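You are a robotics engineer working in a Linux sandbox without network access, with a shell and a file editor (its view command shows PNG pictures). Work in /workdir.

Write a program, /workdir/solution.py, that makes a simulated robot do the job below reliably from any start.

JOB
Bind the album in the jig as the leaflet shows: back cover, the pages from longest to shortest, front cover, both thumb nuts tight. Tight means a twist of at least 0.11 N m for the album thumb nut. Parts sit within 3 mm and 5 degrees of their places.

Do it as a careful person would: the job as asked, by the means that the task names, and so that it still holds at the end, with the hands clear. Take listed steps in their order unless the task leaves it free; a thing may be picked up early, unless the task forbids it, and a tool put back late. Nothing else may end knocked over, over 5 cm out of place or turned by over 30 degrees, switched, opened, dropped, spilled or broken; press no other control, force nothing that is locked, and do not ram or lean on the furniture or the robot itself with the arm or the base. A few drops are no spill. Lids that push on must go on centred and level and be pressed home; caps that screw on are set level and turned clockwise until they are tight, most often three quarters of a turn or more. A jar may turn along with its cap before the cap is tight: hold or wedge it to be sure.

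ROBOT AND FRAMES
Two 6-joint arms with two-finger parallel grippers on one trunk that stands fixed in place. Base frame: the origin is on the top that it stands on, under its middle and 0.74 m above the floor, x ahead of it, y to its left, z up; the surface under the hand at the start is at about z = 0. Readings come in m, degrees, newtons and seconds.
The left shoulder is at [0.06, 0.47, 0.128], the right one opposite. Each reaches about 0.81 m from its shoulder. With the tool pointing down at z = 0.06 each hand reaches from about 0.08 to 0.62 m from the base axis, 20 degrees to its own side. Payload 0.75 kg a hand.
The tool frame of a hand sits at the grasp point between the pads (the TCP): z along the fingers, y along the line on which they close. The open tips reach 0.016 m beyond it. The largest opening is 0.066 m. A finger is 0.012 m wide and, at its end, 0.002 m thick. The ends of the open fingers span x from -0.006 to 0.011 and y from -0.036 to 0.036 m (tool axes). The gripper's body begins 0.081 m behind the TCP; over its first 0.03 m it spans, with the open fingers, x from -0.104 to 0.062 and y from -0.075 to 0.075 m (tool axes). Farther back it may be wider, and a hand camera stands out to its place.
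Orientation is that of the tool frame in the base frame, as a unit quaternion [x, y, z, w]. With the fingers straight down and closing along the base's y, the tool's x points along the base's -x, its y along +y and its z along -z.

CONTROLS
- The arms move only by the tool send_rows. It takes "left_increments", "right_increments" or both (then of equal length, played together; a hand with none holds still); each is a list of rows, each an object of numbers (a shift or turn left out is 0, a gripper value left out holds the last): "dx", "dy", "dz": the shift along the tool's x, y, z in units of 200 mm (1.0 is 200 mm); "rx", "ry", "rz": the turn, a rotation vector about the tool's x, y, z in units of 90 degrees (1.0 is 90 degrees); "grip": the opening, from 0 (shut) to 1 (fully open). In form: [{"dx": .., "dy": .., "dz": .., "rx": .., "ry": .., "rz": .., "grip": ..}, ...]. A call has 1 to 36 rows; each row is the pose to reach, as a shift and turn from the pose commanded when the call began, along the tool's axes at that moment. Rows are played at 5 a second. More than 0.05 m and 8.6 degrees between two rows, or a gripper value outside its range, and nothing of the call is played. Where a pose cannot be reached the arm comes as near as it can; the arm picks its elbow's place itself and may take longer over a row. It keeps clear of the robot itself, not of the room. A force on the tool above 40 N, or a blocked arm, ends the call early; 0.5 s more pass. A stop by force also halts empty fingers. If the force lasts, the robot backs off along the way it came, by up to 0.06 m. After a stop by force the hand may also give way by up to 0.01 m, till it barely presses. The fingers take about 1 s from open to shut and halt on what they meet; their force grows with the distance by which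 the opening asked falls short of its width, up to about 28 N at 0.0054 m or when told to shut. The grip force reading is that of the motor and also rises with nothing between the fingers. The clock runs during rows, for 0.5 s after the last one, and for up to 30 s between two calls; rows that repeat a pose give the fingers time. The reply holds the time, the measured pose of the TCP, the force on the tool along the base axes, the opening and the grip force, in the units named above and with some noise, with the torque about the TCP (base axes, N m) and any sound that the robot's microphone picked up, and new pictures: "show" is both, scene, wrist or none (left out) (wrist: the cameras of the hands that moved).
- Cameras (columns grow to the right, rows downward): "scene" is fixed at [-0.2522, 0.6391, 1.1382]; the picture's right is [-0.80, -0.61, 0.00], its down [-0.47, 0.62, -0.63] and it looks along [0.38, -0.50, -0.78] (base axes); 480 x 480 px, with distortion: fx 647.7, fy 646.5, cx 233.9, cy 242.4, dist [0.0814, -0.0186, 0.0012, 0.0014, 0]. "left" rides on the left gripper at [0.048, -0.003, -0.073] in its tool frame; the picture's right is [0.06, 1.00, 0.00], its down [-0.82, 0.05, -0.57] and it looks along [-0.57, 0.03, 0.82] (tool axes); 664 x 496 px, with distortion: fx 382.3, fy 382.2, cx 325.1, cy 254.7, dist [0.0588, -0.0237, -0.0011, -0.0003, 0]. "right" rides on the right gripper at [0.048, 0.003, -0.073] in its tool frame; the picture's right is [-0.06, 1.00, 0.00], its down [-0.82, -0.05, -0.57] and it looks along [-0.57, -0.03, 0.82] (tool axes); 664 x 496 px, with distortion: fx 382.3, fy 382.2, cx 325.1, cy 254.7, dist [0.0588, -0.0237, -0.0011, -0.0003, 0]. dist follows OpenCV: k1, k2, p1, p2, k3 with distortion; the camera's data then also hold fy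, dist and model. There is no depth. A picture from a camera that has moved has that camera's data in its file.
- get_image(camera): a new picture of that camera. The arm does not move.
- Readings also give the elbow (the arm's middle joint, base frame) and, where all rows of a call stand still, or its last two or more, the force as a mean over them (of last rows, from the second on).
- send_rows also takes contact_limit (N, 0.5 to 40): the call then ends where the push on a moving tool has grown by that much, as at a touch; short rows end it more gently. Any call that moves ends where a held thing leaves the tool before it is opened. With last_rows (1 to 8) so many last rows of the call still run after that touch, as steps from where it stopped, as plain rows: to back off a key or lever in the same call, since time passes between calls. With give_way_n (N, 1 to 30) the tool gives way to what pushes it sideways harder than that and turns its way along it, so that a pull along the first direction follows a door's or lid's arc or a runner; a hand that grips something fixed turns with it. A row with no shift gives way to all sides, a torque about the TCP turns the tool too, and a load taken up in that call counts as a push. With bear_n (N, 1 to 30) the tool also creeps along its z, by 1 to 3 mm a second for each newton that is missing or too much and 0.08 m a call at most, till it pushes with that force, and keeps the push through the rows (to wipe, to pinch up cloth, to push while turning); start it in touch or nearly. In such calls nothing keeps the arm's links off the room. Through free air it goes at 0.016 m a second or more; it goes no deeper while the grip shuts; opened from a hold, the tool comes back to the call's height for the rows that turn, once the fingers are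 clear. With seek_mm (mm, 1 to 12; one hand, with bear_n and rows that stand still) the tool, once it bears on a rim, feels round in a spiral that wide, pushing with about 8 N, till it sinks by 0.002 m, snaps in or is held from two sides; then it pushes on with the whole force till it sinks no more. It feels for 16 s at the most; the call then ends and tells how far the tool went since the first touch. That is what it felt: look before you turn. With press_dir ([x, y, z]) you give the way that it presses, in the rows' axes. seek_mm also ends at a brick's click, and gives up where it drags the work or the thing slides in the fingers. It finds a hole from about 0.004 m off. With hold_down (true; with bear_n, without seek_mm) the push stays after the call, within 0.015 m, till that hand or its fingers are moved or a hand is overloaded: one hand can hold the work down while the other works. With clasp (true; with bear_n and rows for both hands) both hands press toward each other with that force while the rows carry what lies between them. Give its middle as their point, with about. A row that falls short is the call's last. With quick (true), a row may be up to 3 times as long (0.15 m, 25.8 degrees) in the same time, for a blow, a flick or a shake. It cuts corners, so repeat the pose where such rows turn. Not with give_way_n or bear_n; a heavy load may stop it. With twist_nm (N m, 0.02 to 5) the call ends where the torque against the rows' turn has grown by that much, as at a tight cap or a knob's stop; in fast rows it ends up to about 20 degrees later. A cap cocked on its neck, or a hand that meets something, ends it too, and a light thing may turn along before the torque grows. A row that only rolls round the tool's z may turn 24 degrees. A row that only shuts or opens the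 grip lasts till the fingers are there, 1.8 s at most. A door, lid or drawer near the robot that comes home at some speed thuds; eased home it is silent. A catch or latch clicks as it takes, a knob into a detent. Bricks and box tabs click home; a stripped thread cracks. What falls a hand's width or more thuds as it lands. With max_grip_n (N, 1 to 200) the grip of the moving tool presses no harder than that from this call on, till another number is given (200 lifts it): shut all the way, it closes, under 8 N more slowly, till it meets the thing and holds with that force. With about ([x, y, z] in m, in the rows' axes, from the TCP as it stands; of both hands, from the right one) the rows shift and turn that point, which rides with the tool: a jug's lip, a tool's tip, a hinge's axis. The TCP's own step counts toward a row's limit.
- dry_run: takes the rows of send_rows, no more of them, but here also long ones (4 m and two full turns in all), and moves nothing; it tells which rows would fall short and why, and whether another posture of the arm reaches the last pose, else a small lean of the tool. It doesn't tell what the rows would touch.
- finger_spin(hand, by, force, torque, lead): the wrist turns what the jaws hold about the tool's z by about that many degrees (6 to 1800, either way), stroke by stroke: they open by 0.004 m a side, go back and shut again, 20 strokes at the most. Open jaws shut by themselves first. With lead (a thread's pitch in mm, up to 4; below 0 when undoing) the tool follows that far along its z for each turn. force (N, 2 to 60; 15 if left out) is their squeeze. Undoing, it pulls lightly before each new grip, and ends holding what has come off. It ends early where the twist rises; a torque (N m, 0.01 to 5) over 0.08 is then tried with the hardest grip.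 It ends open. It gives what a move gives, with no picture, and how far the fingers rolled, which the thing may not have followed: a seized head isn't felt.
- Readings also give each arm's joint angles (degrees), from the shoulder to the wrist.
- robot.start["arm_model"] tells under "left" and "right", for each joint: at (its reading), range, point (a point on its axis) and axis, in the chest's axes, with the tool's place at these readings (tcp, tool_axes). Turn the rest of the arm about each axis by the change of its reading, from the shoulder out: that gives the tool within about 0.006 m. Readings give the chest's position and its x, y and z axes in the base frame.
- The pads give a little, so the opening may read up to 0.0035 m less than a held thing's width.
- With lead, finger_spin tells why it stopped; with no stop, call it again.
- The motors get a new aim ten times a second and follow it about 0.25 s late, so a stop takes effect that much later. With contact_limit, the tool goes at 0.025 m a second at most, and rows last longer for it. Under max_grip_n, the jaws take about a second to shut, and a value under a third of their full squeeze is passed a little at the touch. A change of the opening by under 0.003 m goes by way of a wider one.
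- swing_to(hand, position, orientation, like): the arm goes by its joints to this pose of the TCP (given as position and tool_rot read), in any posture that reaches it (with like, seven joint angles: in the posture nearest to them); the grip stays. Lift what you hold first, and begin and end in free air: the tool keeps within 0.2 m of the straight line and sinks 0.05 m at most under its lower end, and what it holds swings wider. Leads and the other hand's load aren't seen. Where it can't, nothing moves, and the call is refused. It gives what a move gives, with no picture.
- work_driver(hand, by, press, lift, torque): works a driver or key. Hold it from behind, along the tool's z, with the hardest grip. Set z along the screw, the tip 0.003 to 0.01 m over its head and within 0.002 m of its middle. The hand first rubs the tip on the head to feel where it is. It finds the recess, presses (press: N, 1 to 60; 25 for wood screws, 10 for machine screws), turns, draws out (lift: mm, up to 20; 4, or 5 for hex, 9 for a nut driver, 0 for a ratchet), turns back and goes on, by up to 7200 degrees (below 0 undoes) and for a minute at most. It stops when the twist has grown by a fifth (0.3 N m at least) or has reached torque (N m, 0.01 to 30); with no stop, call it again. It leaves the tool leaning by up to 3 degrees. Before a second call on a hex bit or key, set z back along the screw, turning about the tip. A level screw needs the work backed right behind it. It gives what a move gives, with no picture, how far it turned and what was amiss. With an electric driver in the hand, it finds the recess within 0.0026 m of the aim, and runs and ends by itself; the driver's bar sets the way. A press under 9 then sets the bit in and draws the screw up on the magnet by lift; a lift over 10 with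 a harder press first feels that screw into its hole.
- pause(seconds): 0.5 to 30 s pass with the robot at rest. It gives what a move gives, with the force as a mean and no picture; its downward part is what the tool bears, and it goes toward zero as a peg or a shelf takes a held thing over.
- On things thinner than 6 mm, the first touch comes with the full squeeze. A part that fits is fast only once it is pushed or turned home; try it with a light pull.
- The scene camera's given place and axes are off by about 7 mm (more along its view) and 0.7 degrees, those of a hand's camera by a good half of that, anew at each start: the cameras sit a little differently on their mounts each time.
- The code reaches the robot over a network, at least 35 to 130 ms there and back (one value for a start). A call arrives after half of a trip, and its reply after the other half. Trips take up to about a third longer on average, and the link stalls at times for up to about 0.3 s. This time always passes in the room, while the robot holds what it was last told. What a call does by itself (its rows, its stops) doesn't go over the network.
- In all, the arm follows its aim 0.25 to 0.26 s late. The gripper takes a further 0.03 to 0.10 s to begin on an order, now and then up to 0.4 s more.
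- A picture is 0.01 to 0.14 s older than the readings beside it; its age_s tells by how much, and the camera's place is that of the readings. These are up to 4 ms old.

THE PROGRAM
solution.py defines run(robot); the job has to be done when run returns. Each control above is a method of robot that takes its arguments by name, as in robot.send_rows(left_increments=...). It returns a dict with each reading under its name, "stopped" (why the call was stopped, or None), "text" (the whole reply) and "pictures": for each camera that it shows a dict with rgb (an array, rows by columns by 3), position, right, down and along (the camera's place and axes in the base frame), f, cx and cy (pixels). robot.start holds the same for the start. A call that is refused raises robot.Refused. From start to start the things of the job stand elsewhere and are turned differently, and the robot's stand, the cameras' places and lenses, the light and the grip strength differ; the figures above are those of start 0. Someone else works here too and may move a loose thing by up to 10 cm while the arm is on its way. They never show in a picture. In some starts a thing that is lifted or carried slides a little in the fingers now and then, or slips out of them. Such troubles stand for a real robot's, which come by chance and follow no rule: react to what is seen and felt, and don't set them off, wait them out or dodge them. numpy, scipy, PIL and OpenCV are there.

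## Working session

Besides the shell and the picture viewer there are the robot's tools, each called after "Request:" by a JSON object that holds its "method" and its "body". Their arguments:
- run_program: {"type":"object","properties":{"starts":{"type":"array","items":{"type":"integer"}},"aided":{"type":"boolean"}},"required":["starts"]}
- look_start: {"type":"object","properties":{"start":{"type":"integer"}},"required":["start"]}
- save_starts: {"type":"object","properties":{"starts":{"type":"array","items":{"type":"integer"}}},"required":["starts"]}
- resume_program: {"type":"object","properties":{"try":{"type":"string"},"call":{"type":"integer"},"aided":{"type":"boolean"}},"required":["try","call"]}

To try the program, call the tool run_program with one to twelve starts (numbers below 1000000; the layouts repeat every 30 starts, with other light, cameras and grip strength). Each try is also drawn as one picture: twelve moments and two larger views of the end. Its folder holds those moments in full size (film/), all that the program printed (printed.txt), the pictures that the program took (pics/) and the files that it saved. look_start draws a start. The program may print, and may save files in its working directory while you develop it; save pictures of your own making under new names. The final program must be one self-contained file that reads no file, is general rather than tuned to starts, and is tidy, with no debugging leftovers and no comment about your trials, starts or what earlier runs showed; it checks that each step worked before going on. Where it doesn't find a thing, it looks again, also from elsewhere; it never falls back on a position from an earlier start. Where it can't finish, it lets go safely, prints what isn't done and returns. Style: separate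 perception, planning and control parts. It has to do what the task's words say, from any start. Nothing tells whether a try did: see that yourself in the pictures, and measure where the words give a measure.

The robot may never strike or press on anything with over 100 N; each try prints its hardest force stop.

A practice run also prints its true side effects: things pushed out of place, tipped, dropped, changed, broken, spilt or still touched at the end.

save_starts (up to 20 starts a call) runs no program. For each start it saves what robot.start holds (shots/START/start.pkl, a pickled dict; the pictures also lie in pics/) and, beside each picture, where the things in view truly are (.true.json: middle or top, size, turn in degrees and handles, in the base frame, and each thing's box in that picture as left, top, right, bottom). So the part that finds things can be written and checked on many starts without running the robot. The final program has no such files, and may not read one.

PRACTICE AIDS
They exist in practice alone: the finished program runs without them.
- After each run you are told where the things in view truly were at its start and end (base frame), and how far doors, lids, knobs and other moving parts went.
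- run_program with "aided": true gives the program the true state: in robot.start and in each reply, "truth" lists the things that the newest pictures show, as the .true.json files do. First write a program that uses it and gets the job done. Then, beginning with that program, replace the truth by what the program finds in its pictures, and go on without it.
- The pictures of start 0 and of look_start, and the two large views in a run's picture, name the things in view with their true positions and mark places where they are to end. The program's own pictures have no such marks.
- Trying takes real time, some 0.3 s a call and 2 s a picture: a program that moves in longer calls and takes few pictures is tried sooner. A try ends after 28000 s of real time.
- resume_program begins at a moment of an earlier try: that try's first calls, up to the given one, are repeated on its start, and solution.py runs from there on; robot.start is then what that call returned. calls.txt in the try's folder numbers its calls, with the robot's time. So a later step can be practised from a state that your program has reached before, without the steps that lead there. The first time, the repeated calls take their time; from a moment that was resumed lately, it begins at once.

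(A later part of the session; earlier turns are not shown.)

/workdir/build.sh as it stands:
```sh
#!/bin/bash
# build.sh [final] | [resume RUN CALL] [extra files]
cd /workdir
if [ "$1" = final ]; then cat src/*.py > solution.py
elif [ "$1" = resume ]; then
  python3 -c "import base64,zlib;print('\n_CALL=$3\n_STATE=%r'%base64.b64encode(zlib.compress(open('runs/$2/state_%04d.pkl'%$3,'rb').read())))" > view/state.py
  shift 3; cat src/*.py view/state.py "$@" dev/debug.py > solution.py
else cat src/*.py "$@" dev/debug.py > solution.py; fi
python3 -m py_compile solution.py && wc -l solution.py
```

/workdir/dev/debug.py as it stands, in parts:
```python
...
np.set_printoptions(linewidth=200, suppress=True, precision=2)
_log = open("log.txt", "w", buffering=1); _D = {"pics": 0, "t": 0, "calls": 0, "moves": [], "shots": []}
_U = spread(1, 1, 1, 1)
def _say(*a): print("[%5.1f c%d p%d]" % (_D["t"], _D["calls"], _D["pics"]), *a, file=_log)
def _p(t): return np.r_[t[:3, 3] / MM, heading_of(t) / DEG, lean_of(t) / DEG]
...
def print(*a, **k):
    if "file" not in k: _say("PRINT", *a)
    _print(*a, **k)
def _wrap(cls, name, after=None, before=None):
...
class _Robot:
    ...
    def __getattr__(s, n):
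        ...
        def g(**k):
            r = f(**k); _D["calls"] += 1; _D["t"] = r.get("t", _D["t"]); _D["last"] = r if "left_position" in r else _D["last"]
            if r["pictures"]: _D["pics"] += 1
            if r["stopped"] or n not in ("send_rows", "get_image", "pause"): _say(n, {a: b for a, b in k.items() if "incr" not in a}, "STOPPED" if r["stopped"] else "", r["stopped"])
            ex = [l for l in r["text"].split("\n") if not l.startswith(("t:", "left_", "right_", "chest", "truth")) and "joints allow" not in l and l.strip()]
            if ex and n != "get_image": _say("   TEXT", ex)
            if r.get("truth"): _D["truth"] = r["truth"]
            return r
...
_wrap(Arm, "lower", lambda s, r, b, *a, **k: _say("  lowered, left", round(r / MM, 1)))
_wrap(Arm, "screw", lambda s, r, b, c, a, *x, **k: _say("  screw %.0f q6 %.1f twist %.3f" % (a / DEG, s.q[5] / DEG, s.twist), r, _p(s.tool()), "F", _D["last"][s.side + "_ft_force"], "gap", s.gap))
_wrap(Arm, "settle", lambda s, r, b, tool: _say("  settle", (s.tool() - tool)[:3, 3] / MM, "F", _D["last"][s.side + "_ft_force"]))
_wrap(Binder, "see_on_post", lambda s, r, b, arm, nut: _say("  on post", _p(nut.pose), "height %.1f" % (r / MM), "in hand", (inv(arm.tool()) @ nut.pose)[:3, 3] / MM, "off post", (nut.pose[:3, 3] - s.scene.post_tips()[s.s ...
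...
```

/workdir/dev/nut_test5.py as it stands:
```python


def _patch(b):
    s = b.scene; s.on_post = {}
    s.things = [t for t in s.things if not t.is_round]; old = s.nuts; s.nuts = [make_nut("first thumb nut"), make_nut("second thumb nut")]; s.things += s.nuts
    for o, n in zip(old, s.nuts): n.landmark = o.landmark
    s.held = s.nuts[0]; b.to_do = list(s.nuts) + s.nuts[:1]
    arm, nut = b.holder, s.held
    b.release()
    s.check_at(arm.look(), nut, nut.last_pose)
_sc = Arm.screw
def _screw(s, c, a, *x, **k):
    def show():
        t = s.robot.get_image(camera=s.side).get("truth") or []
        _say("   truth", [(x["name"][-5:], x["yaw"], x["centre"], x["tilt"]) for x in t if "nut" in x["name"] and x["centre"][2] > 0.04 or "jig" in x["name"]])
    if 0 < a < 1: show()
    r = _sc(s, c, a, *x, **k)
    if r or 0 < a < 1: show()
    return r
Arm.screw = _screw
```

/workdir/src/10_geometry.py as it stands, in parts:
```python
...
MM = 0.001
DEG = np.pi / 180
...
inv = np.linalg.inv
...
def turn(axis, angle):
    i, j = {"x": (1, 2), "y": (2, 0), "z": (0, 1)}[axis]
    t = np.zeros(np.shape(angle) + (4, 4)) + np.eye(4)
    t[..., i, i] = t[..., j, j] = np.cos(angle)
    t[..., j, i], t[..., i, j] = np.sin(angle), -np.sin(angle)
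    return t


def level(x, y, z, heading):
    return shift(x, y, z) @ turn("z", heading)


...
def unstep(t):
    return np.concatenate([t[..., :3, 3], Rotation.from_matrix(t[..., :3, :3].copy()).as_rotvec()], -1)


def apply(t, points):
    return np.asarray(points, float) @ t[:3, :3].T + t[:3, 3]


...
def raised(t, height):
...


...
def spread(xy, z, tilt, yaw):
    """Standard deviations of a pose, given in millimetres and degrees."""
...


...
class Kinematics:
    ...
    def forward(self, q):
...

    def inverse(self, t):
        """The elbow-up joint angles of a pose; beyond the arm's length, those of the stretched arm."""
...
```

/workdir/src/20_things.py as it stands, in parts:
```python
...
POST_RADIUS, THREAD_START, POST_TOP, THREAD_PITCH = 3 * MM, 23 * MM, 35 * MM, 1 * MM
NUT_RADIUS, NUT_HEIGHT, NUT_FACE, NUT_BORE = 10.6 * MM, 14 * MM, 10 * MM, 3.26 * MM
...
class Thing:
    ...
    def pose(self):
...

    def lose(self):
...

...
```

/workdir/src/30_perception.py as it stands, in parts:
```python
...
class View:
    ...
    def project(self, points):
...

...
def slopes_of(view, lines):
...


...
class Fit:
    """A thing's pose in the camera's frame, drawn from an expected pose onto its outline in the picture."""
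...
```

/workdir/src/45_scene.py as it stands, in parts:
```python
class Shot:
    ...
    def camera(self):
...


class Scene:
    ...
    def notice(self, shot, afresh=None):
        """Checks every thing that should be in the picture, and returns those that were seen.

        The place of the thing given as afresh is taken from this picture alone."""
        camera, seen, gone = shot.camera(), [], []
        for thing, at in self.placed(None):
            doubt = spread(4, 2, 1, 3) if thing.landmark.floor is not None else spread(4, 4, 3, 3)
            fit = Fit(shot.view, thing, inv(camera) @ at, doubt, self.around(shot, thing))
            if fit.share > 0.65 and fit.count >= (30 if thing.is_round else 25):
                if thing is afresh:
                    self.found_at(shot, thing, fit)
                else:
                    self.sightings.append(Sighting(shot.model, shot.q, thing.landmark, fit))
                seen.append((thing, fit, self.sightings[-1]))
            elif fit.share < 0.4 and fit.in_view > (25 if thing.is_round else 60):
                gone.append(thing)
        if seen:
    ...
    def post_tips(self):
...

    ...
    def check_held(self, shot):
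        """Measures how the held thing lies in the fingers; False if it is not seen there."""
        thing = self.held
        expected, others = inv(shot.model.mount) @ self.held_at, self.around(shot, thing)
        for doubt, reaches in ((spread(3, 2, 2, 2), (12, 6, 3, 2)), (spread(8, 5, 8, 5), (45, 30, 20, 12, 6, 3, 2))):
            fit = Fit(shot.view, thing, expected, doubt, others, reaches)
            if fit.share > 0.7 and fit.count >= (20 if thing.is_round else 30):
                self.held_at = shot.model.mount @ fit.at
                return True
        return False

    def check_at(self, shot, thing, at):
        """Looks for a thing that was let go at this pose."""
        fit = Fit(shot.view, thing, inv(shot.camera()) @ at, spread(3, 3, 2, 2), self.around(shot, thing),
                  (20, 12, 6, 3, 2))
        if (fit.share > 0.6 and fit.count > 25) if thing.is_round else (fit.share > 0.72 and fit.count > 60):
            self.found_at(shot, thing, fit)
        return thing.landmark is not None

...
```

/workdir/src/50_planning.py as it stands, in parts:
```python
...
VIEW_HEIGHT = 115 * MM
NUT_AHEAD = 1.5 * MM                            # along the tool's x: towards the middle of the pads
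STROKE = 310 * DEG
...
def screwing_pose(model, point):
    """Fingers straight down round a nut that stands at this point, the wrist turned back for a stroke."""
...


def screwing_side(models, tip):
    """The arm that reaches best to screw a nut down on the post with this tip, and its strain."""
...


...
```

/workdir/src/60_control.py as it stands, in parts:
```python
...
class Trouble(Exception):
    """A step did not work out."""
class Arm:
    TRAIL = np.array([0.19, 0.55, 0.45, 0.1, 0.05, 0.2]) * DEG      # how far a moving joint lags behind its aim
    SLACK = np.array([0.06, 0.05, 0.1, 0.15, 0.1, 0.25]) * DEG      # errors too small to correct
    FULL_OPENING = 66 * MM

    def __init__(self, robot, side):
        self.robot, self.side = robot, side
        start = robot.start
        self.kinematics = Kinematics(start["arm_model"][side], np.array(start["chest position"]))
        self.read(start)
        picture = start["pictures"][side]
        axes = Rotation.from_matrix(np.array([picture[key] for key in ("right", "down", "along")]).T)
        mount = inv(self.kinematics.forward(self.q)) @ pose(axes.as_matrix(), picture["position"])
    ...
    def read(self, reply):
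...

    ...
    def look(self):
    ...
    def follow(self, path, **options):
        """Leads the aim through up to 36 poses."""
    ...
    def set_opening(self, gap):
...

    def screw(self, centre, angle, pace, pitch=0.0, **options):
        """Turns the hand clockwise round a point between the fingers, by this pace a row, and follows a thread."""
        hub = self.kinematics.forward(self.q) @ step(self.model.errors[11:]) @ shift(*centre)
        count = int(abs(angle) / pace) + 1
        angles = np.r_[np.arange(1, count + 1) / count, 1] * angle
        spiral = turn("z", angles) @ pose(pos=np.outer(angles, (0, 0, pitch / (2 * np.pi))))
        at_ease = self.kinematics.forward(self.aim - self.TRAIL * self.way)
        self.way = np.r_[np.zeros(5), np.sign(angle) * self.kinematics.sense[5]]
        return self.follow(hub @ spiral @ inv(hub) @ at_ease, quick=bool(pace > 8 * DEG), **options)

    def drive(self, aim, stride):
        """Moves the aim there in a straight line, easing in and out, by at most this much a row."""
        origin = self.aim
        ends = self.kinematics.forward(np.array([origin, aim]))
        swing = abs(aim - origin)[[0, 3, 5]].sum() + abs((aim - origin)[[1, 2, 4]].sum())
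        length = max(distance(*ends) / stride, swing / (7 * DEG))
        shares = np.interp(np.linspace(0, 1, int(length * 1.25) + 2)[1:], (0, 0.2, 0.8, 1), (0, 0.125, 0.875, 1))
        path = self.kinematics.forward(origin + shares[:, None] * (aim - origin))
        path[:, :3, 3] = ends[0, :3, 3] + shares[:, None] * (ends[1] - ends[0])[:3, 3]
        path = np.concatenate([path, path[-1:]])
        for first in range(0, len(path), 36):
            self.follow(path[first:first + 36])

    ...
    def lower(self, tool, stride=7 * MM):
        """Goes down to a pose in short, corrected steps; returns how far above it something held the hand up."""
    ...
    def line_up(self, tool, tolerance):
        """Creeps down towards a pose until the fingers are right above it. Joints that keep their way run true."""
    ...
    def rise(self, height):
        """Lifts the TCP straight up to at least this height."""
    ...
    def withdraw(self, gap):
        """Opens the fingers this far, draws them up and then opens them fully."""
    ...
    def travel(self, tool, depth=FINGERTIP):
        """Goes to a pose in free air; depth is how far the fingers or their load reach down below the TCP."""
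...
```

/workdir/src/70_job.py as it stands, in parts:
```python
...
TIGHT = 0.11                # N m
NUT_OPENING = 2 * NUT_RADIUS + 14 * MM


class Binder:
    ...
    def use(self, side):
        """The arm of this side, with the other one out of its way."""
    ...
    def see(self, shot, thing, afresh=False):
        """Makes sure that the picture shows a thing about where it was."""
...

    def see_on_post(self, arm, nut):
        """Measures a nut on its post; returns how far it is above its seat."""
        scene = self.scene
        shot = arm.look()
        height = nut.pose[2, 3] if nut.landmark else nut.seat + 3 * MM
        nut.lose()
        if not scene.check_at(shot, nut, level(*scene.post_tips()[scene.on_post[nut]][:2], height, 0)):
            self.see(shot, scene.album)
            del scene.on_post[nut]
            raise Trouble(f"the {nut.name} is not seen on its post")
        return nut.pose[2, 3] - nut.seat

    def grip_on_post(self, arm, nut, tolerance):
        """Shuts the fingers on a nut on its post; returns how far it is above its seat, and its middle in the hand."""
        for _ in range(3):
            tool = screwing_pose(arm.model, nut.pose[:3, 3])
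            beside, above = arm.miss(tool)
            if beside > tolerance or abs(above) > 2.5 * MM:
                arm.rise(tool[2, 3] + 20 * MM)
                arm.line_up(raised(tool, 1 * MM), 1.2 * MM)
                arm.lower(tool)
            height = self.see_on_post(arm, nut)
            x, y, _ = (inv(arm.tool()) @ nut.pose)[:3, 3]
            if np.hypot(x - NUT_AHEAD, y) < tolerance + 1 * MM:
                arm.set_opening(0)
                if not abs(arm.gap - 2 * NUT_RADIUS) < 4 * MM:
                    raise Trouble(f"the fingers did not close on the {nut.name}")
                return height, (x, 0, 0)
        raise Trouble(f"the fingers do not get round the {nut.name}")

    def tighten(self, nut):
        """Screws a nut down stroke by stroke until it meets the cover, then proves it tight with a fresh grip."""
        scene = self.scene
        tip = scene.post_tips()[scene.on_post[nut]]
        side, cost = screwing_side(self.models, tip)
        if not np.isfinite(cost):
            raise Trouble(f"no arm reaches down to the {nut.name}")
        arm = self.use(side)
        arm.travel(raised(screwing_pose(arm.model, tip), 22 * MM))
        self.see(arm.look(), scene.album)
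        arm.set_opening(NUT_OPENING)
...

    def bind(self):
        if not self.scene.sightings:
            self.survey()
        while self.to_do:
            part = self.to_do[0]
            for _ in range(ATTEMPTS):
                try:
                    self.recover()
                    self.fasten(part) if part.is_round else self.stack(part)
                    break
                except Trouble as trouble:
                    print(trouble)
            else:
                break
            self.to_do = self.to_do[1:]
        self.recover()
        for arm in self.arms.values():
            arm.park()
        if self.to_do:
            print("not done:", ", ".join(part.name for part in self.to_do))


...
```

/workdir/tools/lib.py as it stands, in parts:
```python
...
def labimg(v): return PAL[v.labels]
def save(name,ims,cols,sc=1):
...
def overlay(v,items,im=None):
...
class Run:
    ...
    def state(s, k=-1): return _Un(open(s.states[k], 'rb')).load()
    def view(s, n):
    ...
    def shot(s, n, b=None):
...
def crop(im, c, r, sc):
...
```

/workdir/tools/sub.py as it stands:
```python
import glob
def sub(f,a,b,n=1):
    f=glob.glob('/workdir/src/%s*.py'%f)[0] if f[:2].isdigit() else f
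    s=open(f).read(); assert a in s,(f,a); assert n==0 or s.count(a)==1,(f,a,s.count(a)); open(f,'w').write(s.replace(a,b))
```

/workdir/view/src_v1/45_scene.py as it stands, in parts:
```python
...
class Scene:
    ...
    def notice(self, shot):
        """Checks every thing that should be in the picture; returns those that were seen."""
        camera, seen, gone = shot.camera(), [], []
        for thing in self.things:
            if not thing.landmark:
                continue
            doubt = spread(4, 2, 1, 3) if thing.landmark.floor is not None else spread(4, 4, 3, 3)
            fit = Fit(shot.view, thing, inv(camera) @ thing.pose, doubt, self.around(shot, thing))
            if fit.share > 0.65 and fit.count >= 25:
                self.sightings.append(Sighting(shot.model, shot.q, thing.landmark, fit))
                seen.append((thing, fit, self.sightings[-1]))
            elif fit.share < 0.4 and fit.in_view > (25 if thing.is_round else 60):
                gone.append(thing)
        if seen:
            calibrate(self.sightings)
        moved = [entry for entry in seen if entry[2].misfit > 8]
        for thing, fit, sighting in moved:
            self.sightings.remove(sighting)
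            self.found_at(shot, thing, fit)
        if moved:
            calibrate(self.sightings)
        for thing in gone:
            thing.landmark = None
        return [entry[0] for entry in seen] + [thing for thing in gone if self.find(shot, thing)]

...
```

View /workdir/view/m.png

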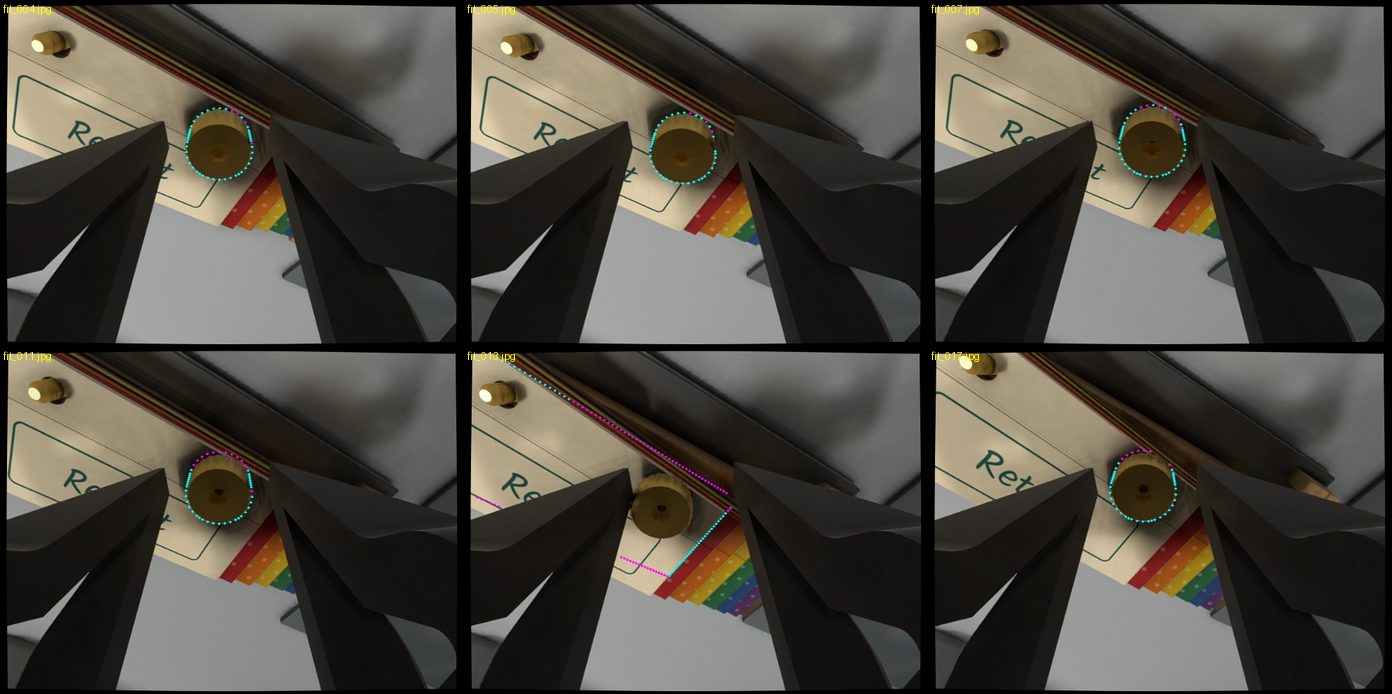

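```bash
cd /workdir && cat > tools/t13.py <<'E'
exec(open('/workdir/tools/lib.py').read())
ims=[]
for tag,pics in (('024',[(4,53.2),(5,52.3),(7,50.6),(11,48.0)]),('023',[(4,53.2),(8,50.2),(12,47.7),(50,51.7)])):
    R=Run(tag); b=R.state(0); s=b.scene; nut=s.nuts[0]
    for n,h in pics:
        sh=R.shot(n,b); cam=sh.camera()
        k=0 if n>40 else 1
        al=Fit(sh.view,s.album,inv(cam)@s.album.pose,spread(4,2,1,3))
        p=apply(cam@al.at,[(*s.album.posts[k],0)])[0]
        at=inv(cam)@level(p[0],p[1],h*MM,0)
        c=sh.view.project(apply(at,[(0,0,0.008)]))[0]
        raw=crop(np.clip(sh.view.rgb*1.4,0,255).astype(np.uint8),c,55,3)
        lab=crop(labimg(sh.view),c,55,3)
        ov=crop(overlay(sh.view,[(nut,at,[])]),c,55,3)
        ims+= [raw,ov,lab]
        print(tag,n,p/MM,al.share)
save('view/m.png',ims,6,0.8)
E
python3 tools/t13.py
```

```text
024 4 [308.68 -74.98  45.04] 0.9626168224299065
024 5 [306.93 -77.11  46.58] 0.963302752293578
024 7 [309.17 -79.04  46.39] 0.9428571428571428
024 11 [307.32 -80.06  47.54] 0.8761904761904762
023 4 [308.3  -75.27  44.08] 0.9739130434782609
023 8 [308.29 -75.43  44.24] 1.0
023 12 [308.52 -75.19  44.6 ] 0.9469026548672567
023 50 [308.64 -15.46  45.37] 1.0
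```

View /workdir/view/m.png

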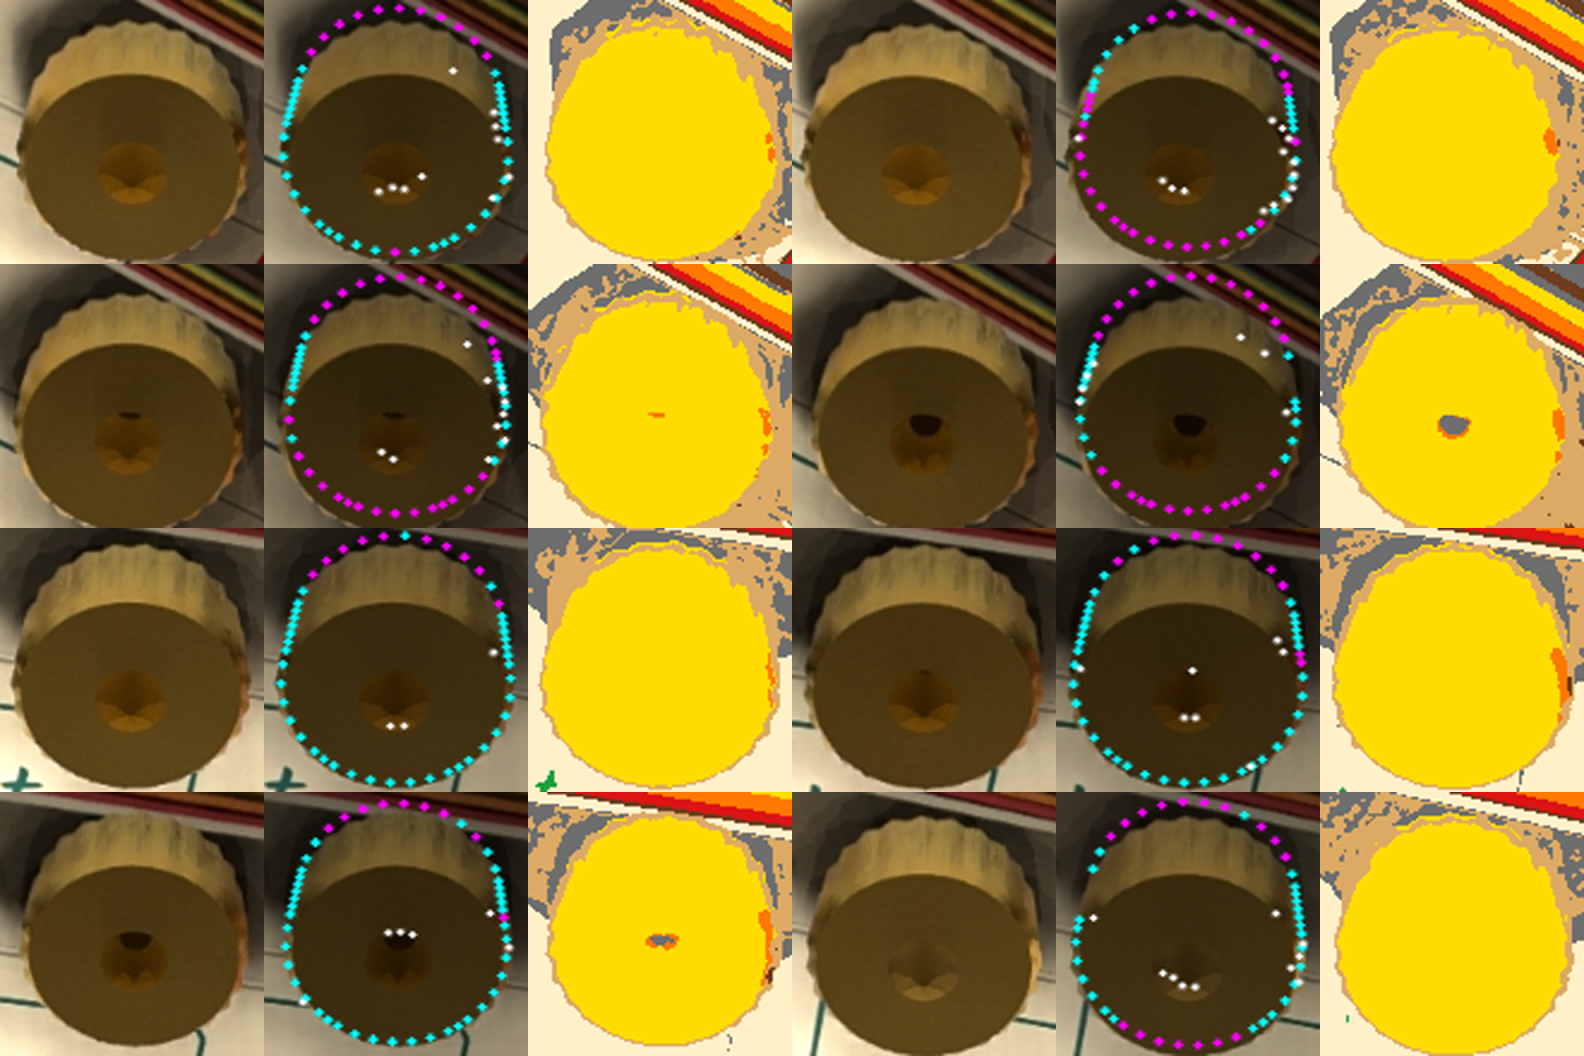

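```bash
cd /workdir && python3 - <<'E'
import sys; sys.path.insert(0,'tools')
from sub import sub
sub('30','''    """The rims of a thing's holes, where its top face turns dark: points, pixels found, normals and slack."""''','''    """The rims of a thing's top face: points, pixels found, normals and slack. Brass may be light or dark."""''')
sub('30','''    darkening = -slopes_of(view, lines).sum(-1)
''','''    darkening = -slopes_of(view, lines).sum(-1)
    if thing.is_round:
        darkening = abs(darkening)
''')
E
cat > tools/t14.py <<'E'
exec(open('/workdir/tools/lib.py').read())
ims=[]
for tag,pics in (('023',[(3,53.2)]+[(4+k,53.2-0.745*k) for k in range(8)]+[(12,47.5),(21,47.4)]+[(47,53.2)]+[(48+k,53.2-0.745*k) for k in range(7)]+[(57,48),(58,48),(59,48),(60,47.5)]),):
    R=Run(tag); b=R.state(0); s=b.scene; nut=s.nuts[0]
    for n,h in pics:
        sh=R.shot(n,b); cam=sh.camera()
        k=0 if n>40 else 1
        al=Fit(sh.view,s.album,inv(cam)@s.album.pose,spread(4,2,1,3))
        p=apply(cam@al.at,[(*s.album.posts[k],0)])[0]
        at=inv(cam)@level(p[0],p[1],50.5*MM,0)
        out=[]
        for d in (spread(3,3,2,2),spread(1,3,0.5,2)):
            f=Fit(sh.view,nut,at,d,[(s.album,al.at)],(20,12,6,3,2))
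            out.append(np.r_[(cam@f.at)[:3,3]/MM-[0,0,h],f.share,f.count])
        c=sh.view.project(apply(at,[(0,0,0.008)]))[0]
        ims+= [crop(overlay(sh.view,[(nut,f.at,[])]),c,55,3)]
        print(tag,n,p/MM,*out)
save('view/m.png',ims,6,0.7)
E
python3 tools/t14.py
```

```text
023 3 [308.23 -75.31  44.37] [307.92 -75.43   0.37   0.91  89.  ] [307.88 -75.42   0.34   0.91  89.  ]
023 4 [308.3  -75.27  44.08] [308.11 -75.23   0.61   0.93  89.  ] [308.09 -75.23   0.6    0.93  89.  ]
023 5 [308.4  -75.53  44.22] [308.08 -75.43   0.55   0.88  85.  ] [308.08 -75.47   0.55   0.89  86.  ]
023 6 [308.48 -75.58  44.27] [308.26 -75.53   0.74   0.94  87.  ] [308.21 -75.51   0.7    0.95  88.  ]
023 7 [308.38 -75.47  44.15] [308.23 -75.46   0.64   0.97  96.  ] [308.1  -75.48   0.53   0.98  97.  ]
023 8 [308.29 -75.43  44.24] [308.02 -75.4    0.59   0.95  88.  ] [308.   -75.42   0.58   0.95  87.  ]
023 9 [308.25 -75.6   44.39] [307.93 -75.58   0.44   0.94  91.  ] [307.91 -75.58   0.43   0.94  90.  ]
023 10 [308.49 -75.73  44.51] [308.15 -75.6    0.51   0.95  90.  ] [308.17 -75.61   0.52   0.95  91.  ]
023 11 [308.4  -75.37  44.46] [308.07 -75.43   0.53   0.96  91.  ] [308.06 -75.42   0.53   0.96  91.  ]
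023 12 [308.52 -75.19  44.6 ] [308.12 -75.49   0.31   0.98  93.  ] [308.14 -75.47   0.33   0.98  93.  ]
023 21 [307.97 -73.93  44.47] [307.75 -74.68   0.49   0.93  97.  ] [307.82 -74.79   0.59   0.93  97.  ]
023 47 [307.83 -14.1   44.73] [307.12 -14.27   0.39   0.93  98.  ] [307.27 -14.24   0.55   0.94  98.  ]
023 48 [308.14 -14.35  45.06] [307.4  -14.24   0.64   0.95  89.  ] [307.42 -14.23   0.66   0.95  89.  ]
023 49 [309.35 -15.2   44.93] [308.62 -15.29   0.37   0.93  87.  ] [308.63 -15.29   0.38   0.91  86.  ]
023 50 [308.64 -15.46  45.37] [307.88 -15.59   0.72   0.95  86.  ] [307.85 -15.58   0.7    0.95  86.  ]
023 51 [307.9  -15.    43.73] [307.85 -15.3    0.6    1.   100.  ] [307.8  -15.31   0.57   1.    99.  ]
023 52 [309.2  -15.43  45.41] [308.28 -15.5    0.53   0.98  93.  ] [308.3  -15.46   0.56   0.97  95.  ]
023 53 [308.04 -15.39  45.1 ] [307.31 -15.32   0.62   0.99  99.  ] [307.27 -15.32   0.58   0.96  96.  ]
023 54 [308.81 -15.21  44.58] [308.35 -15.44   0.55   0.95  89.  ] [308.31 -15.46   0.51   0.95  94.  ]
023 57 [308.34 -15.23  44.43] [307.87 -15.18   1.28   0.93  92.  ] [307.91 -15.31   1.25   0.93  92.  ]
023 58 [308.58 -15.18  44.33] [308.29 -15.31   1.41   0.94  89.  ] [308.24 -15.35   1.36   0.93  88.  ]
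023 59 [308.93 -15.46  45.71] [307.99 -15.44   0.73   0.99  89.  ] [307.97 -15.45   0.71   0.99  89.  ]
023 60 [309.03 -15.48  45.66] [307.98 -15.48   0.28   0.97  89.  ] [307.98 -15.48   0.28   0.97  89.  ]
```

View /workdir/view/m.png

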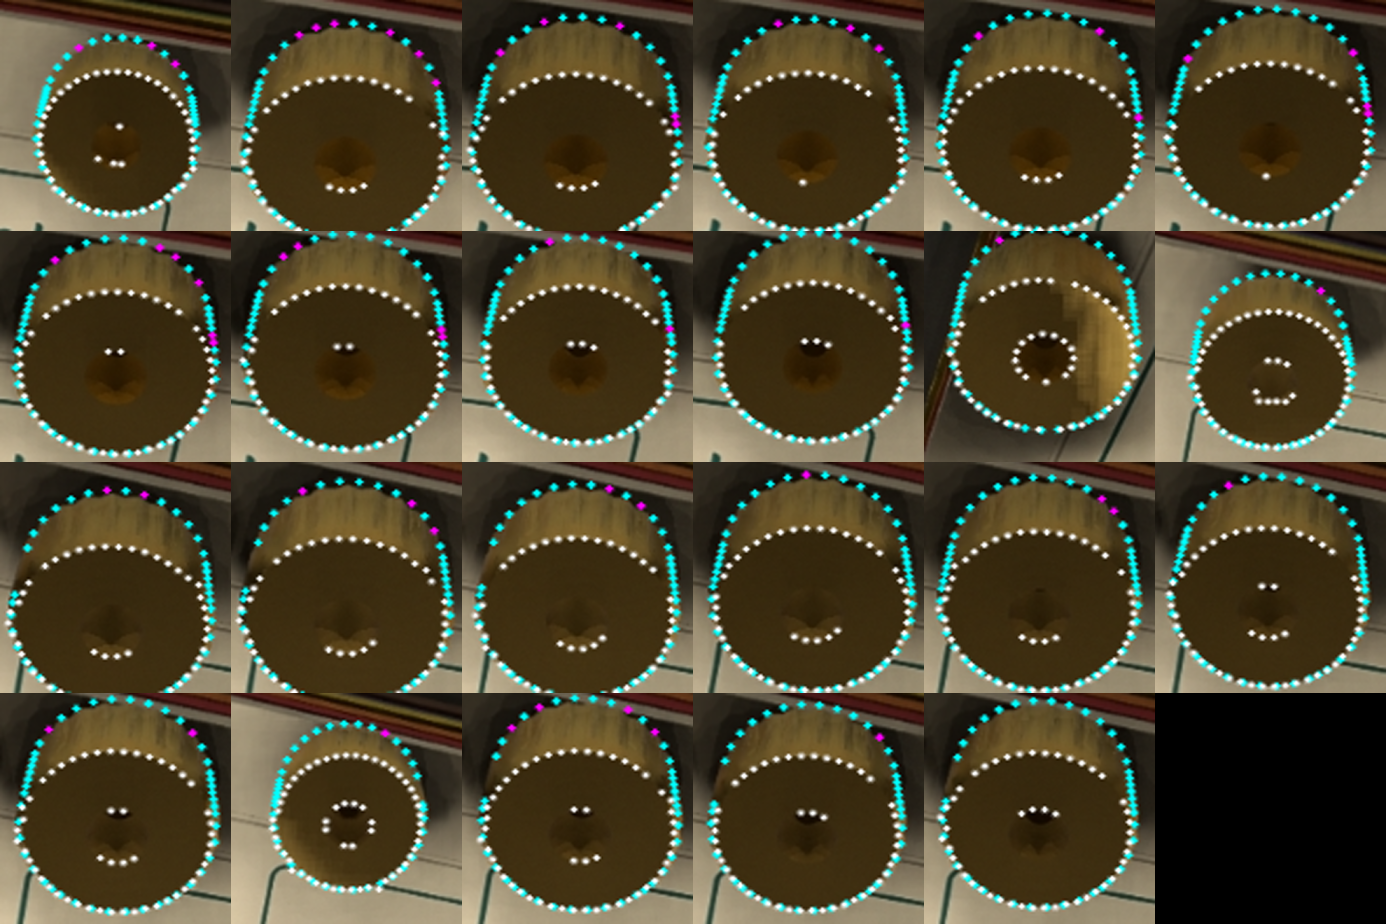

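```bash
cd /workdir && python3 - <<'E'
import sys,re; sys.path.insert(0,'tools')
from sub import sub
s=open('src/60_control.py').read()
a=s.index('    def screw(self'); b=s.index('    def drive(self, aim, stride):')
s=s[:a]+'''    def stroke(self, angle, pace, twist):
        """Grips a nut, turns it clockwise with a light push, lets go and turns back; True if it held this twist.

        The wrist's lead bears the weight of the camera, so it turns with the hand; the arm's lead does not."""
        kinematics, first = self.kinematics, self.q[5]
        lead = self.aim - self.TRAIL * self.way - self.q
        start = kinematics.forward(self.q)
        sag = inv(start) @ kinematics.forward(self.q + lead * (0, 0, 0, 1, 1, 0))

        def path(angles, depths):
            poses = start @ turn("z", np.array(angles)) @ pose(pos=np.outer(depths, (0, 0, 1))) @ sag
            return kinematics.forward(np.array([kinematics.inverse(t) for t in poses]) + lead * (1, 1, 1, 0, 0, 0))

        self.set_opening(0)
        if not abs(self.gap - 2 * NUT_RADIUS) < 4 * MM:
            raise Trouble(f"the {self.side} fingers did not close on the nut")
        self.way = np.zeros(6)
        angles = np.r_[0, np.linspace(0, angle, int(angle / pace) + 2)]
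        held = self.follow(path(angles, self.PUSH + angles / (2 * np.pi) * THREAD_PITCH), quick=True, twist_nm=twist)
        turned = abs(self.q[5] - first)
        sunk = turned / (2 * np.pi) * THREAD_PITCH
        self.follow(path([turned], [sunk]), quick=True)
        self.set_opening(NUT_OPENING)
        angles = np.linspace(turned, 0, int(turned / (23 * DEG)) + 2)[1:]
        self.follow(path(angles, np.full(len(angles), sunk)), quick=True)
        return held

'''+s[b:]
s=s.replace('''    FULL_OPENING = 66 * MM
''','''    PUSH = 11 * MM                                                  # an aim this far beyond presses with a few newtons
    FULL_OPENING = 66 * MM
''')
open('src/60_control.py','w').write(s)

s=open('src/70_job.py').read()
s=s.replace('NUT_OPENING = 2 * NUT_RADIUS + 14 * MM\n','')
a=s.index('    def see_on_post('); b=s.index('    def bind(self)')
s=s[:a]+'''    def see_on_post(self, arm, nut):
        """Measures a nut on its post; returns how far it is above its seat."""
        scene = self.scene
        shot = arm.look()
        nut.lose()
        self.see(shot, scene.album)
        if not scene.check_at(shot, nut, level(*scene.post_tips()[scene.on_post[nut]][:2], nut.seat + 3 * MM, 0)):
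            del scene.on_post[nut]
            raise Trouble(f"the {nut.name} is not seen on its post")
        return nut.pose[2, 3] - nut.seat

    def reach_round(self, arm, nut):
        """Brings the open fingers round a nut on its post."""
        for _ in range(5):
            self.see_on_post(arm, nut)
            tool = screwing_pose(arm.model, nut.pose[:3, 3])
            off = unstep(inv(tool) @ arm.tool())
            if (abs(off) < spread(1.8, 2.5, 1.3, 10)).all():
                return
            arm.rise(tool[2, 3] + 18 * MM)
            arm.line_up(raised(tool, 1 * MM), 1.2 * MM)
            arm.lower(tool)
        raise Trouble(f"the fingers do not get round the {nut.name}")

    def tighten(self, nut):
        """Screws a nut down stroke by stroke until it meets the cover, then proves it tight with a fresh grip."""
        scene = self.scene
        tip = scene.post_tips()[scene.on_post[nut]]
        side, cost = screwing_side(self.models, tip)
        if not np.isfinite(cost):
            raise Trouble(f"no arm reaches down to the {nut.name}")
        arm = self.use(side)
        arm.travel(raised(screwing_pose(arm.model, tip), 22 * MM))
        arm.set_opening(NUT_OPENING)
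        seated, proof = False, 1.8 * TIGHT
        for _ in range(14):
            self.reach_round(arm, nut)
            height = nut.pose[2, 3] - nut.seat
            if not seated or height > 1.5 * MM:
                seated = arm.stroke(STROKE, (23 if height > 2.2 * MM else 10) * DEG, TIGHT)
            elif arm.stroke(50 * DEG, 3 * DEG, proof):
                arm.withdraw(NUT_OPENING)
                return
            else:
                seated, proof = False, max(0.8 * proof, 1.15 * TIGHT)
        raise Trouble(f"the {nut.name} does not get tight")

'''+s[b:]
open('src/70_job.py','w').write(s)
sub('50','NUT_AHEAD = 1.5 * MM                            # along the tool\'s x: towards the middle of the pads','NUT_AHEAD = 0.5 * MM                            # along the tool\'s x: towards the middle of the pads\nNUT_OPENING = 2 * NUT_RADIUS + 14 * MM')
sub('45','''        if (fit.share > 0.6 and fit.count > 25) if thing.is_round else (fit.share > 0.72 and fit.count > 60):''','''        if fit.share > 0.72 and fit.count > (45 if thing.is_round else 60):''')
sub('45','fit.count >= (30 if thing.is_round else 25)','fit.count >= (45 if thing.is_round else 25)')
sub('45','fit.count >= (20 if thing.is_round else 30):','fit.count >= 25:')
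s=open('dev/debug.py').read()
a=s.index('_wrap(Arm, "screw"'); b=s.index('_wrap(Arm, "settle"')
s=s[:a]+'''_wrap(Arm, "follow", lambda s, r, b, path, **k: k and _say("  follow %d q6 %.1f twist %.3f" % (len(path), s.q[5] / DEG, s.twist), r, _p(s.tool()), "F", _D["last"][s.side + "_ft_force"], "gap", s.gap))
_wrap(Binder, "see", lambda s, r, b, shot, th, **k: th is s.scene.album and _say("  album", _p(shot.camera() @ [x for x in s.scene.sightings if x.landmark is th.landmark][-1].at)))
'''+s[b:]
s=s.replace('''            r = f(**k); _D["calls"]''','''            if _D["t"] - s.start["t"] > _LIMITS[0] or _D["troubles"] > _LIMITS[1]: raise RuntimeError("practice budget used up")
            r = f(**k); _D["calls"]''')
s=s.replace('''    if "file" not in k: _say("PRINT", *a)''','''    if "file" not in k: _say("PRINT", *a); _D["troubles"] += 1''')
s=s.replace('''_D = {"pics": 0,''','''_LIMITS = globals().get("_LIMITS", (1700, 9)); _D = {"troubles": 0, "pics": 0,''')
open('dev/debug.py','w').write(s)
s=open('dev/nut_test5.py').read()
s=s[:s.index('_sc = ')]+'''_LIMITS = (480, 1)
_sc = Arm.stroke
def _stroke(s, a, *x):
    def show():
        t = s.robot.get_image(camera=s.side).get("truth") or []
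        _say("   truth", [(x["name"][-5:], x["yaw"], x["centre"], x["tilt"]) for x in t if "nut" in x["name"] and x["centre"][2] > 0.04 or "jig" in x["name"] or "back" in x["name"]])
    r = _sc(s, a, *x)
    if r or 0 < a < 1: show()
    return r
Arm.stroke = _stroke
'''
open('dev/nut_test5.py','w').write(s)
E
./build.sh resume 018_start19 478 dev/nut_test5.py
```

```text
1662 solution.py
```

Request:
{"method": "resume_program", "body": {"try": "018_start19", "call": 478, "aided": true}}

```text
start 19: the program ran to its end; ended at 871 s after 128 calls; force stops 0; side effects: none; picture: runs/025_start19/film.png
truly, at the start (base frame, m): binding jig middle [0.285, -0.08, 0.013], turned -90.0 degrees; album back cover middle [0.31, 0.097, 0.034], turned -6.0 degrees; album page middle [0.324, -0.398, 0.018], turned -4.0 degrees; album page middle [0.334, -0.246, 0.018], turned -4.0 degrees; album page middle [0.335, 0.323, 0.018], turned -6.0 degrees; album page middle [0.319, -0.473, 0.018], turned -4.0 degrees; album page middle [0.329, -0.322, 0.018], turned -4.0 degrees; album page middle [0.318, 0.172, 0.018], turned -6.0 degrees; album front cover middle [0.326, 0.248, 0.018], turned -6.0 degrees; album thumb nut middle [0.193, 0.148, 0.013], turned -96.0 degrees; album thumb nut middle [0.21, -0.276, 0.013], turned -94.0 degrees; second album board middle [0.302, -0.358, 0.008], turned -94.0 degrees; album leaflet middle [0.567, -0.065, 0.133], turned -87.0 degrees; first album board middle [0.297, 0.213, 0.008], turned -96.0 degrees
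truly, at the end (base frame, m): binding jig middle [0.287, -0.071, 0.013], turned -88.0 degrees; album back cover middle [0.288, -0.07, 0.04], turned -88.0 degrees; album page middle [0.287, -0.067, 0.029], turned -88.0 degrees; album page middle [0.287, -0.062, 0.032], turned -88.0 degrees; album page middle [0.288, -0.057, 0.035], turned -88.0 degrees; album page middle [0.288, -0.052, 0.038], turned -88.0 degrees; album page middle [0.287, -0.047, 0.041], turned -88.0 degrees; album page middle [0.287, -0.041, 0.044], turned -88.0 degrees; album front cover middle [0.287, -0.036, 0.046], turned -87.0 degrees; album thumb nut middle [0.193, 0.148, 0.013], turned -96.0 degrees; album thumb nut middle [0.307, -0.066, 0.055], turned -128.0 degrees; album leaflet middle [0.567, -0.065, 0.133], turned -87.0 degrees; second album board middle [0.301, -0.357, 0.008], turned -94.0 degrees; first album board middle [0.297, 0.213, 0.008], turned -96.0 degrees
the right arm stopped: stopped in row 15 (right hand): the held thing left the tool; the commanded pose is now the measured one
the right arm stopped: stopped in row 15 (right hand): the held thing left the tool; the commanded pose is now the measured one
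^^^^^^^^^^^^^^^^^^^^^^^^^^^^^^^^^^^^^^^^^^
  File "solution.py", line 1092, in send
    stopped = self.read(self.robot.send_rows(**{self.side + "_increments": rows}, **options))["stopped"]
                        ~~~~~~~~~~~~~~~~~~~~^^^^^^^^^^^^^^^^^^^^^^^^^^^^^^^^^^^^^^^^^^^^^^^^
  File "solution.py", line 1581, in g
    if _D["t"] - s.start["t"] > _LIMITS[0] or _D["troubles"] > _LIMITS[1]: raise RuntimeError("practice budget used up")
                                                                           ^^^^^^^^^^^^^^^^^^^^^^^^^^^^^^^^^^^^^^^^^^^^^
RuntimeError: practice budget used up
```

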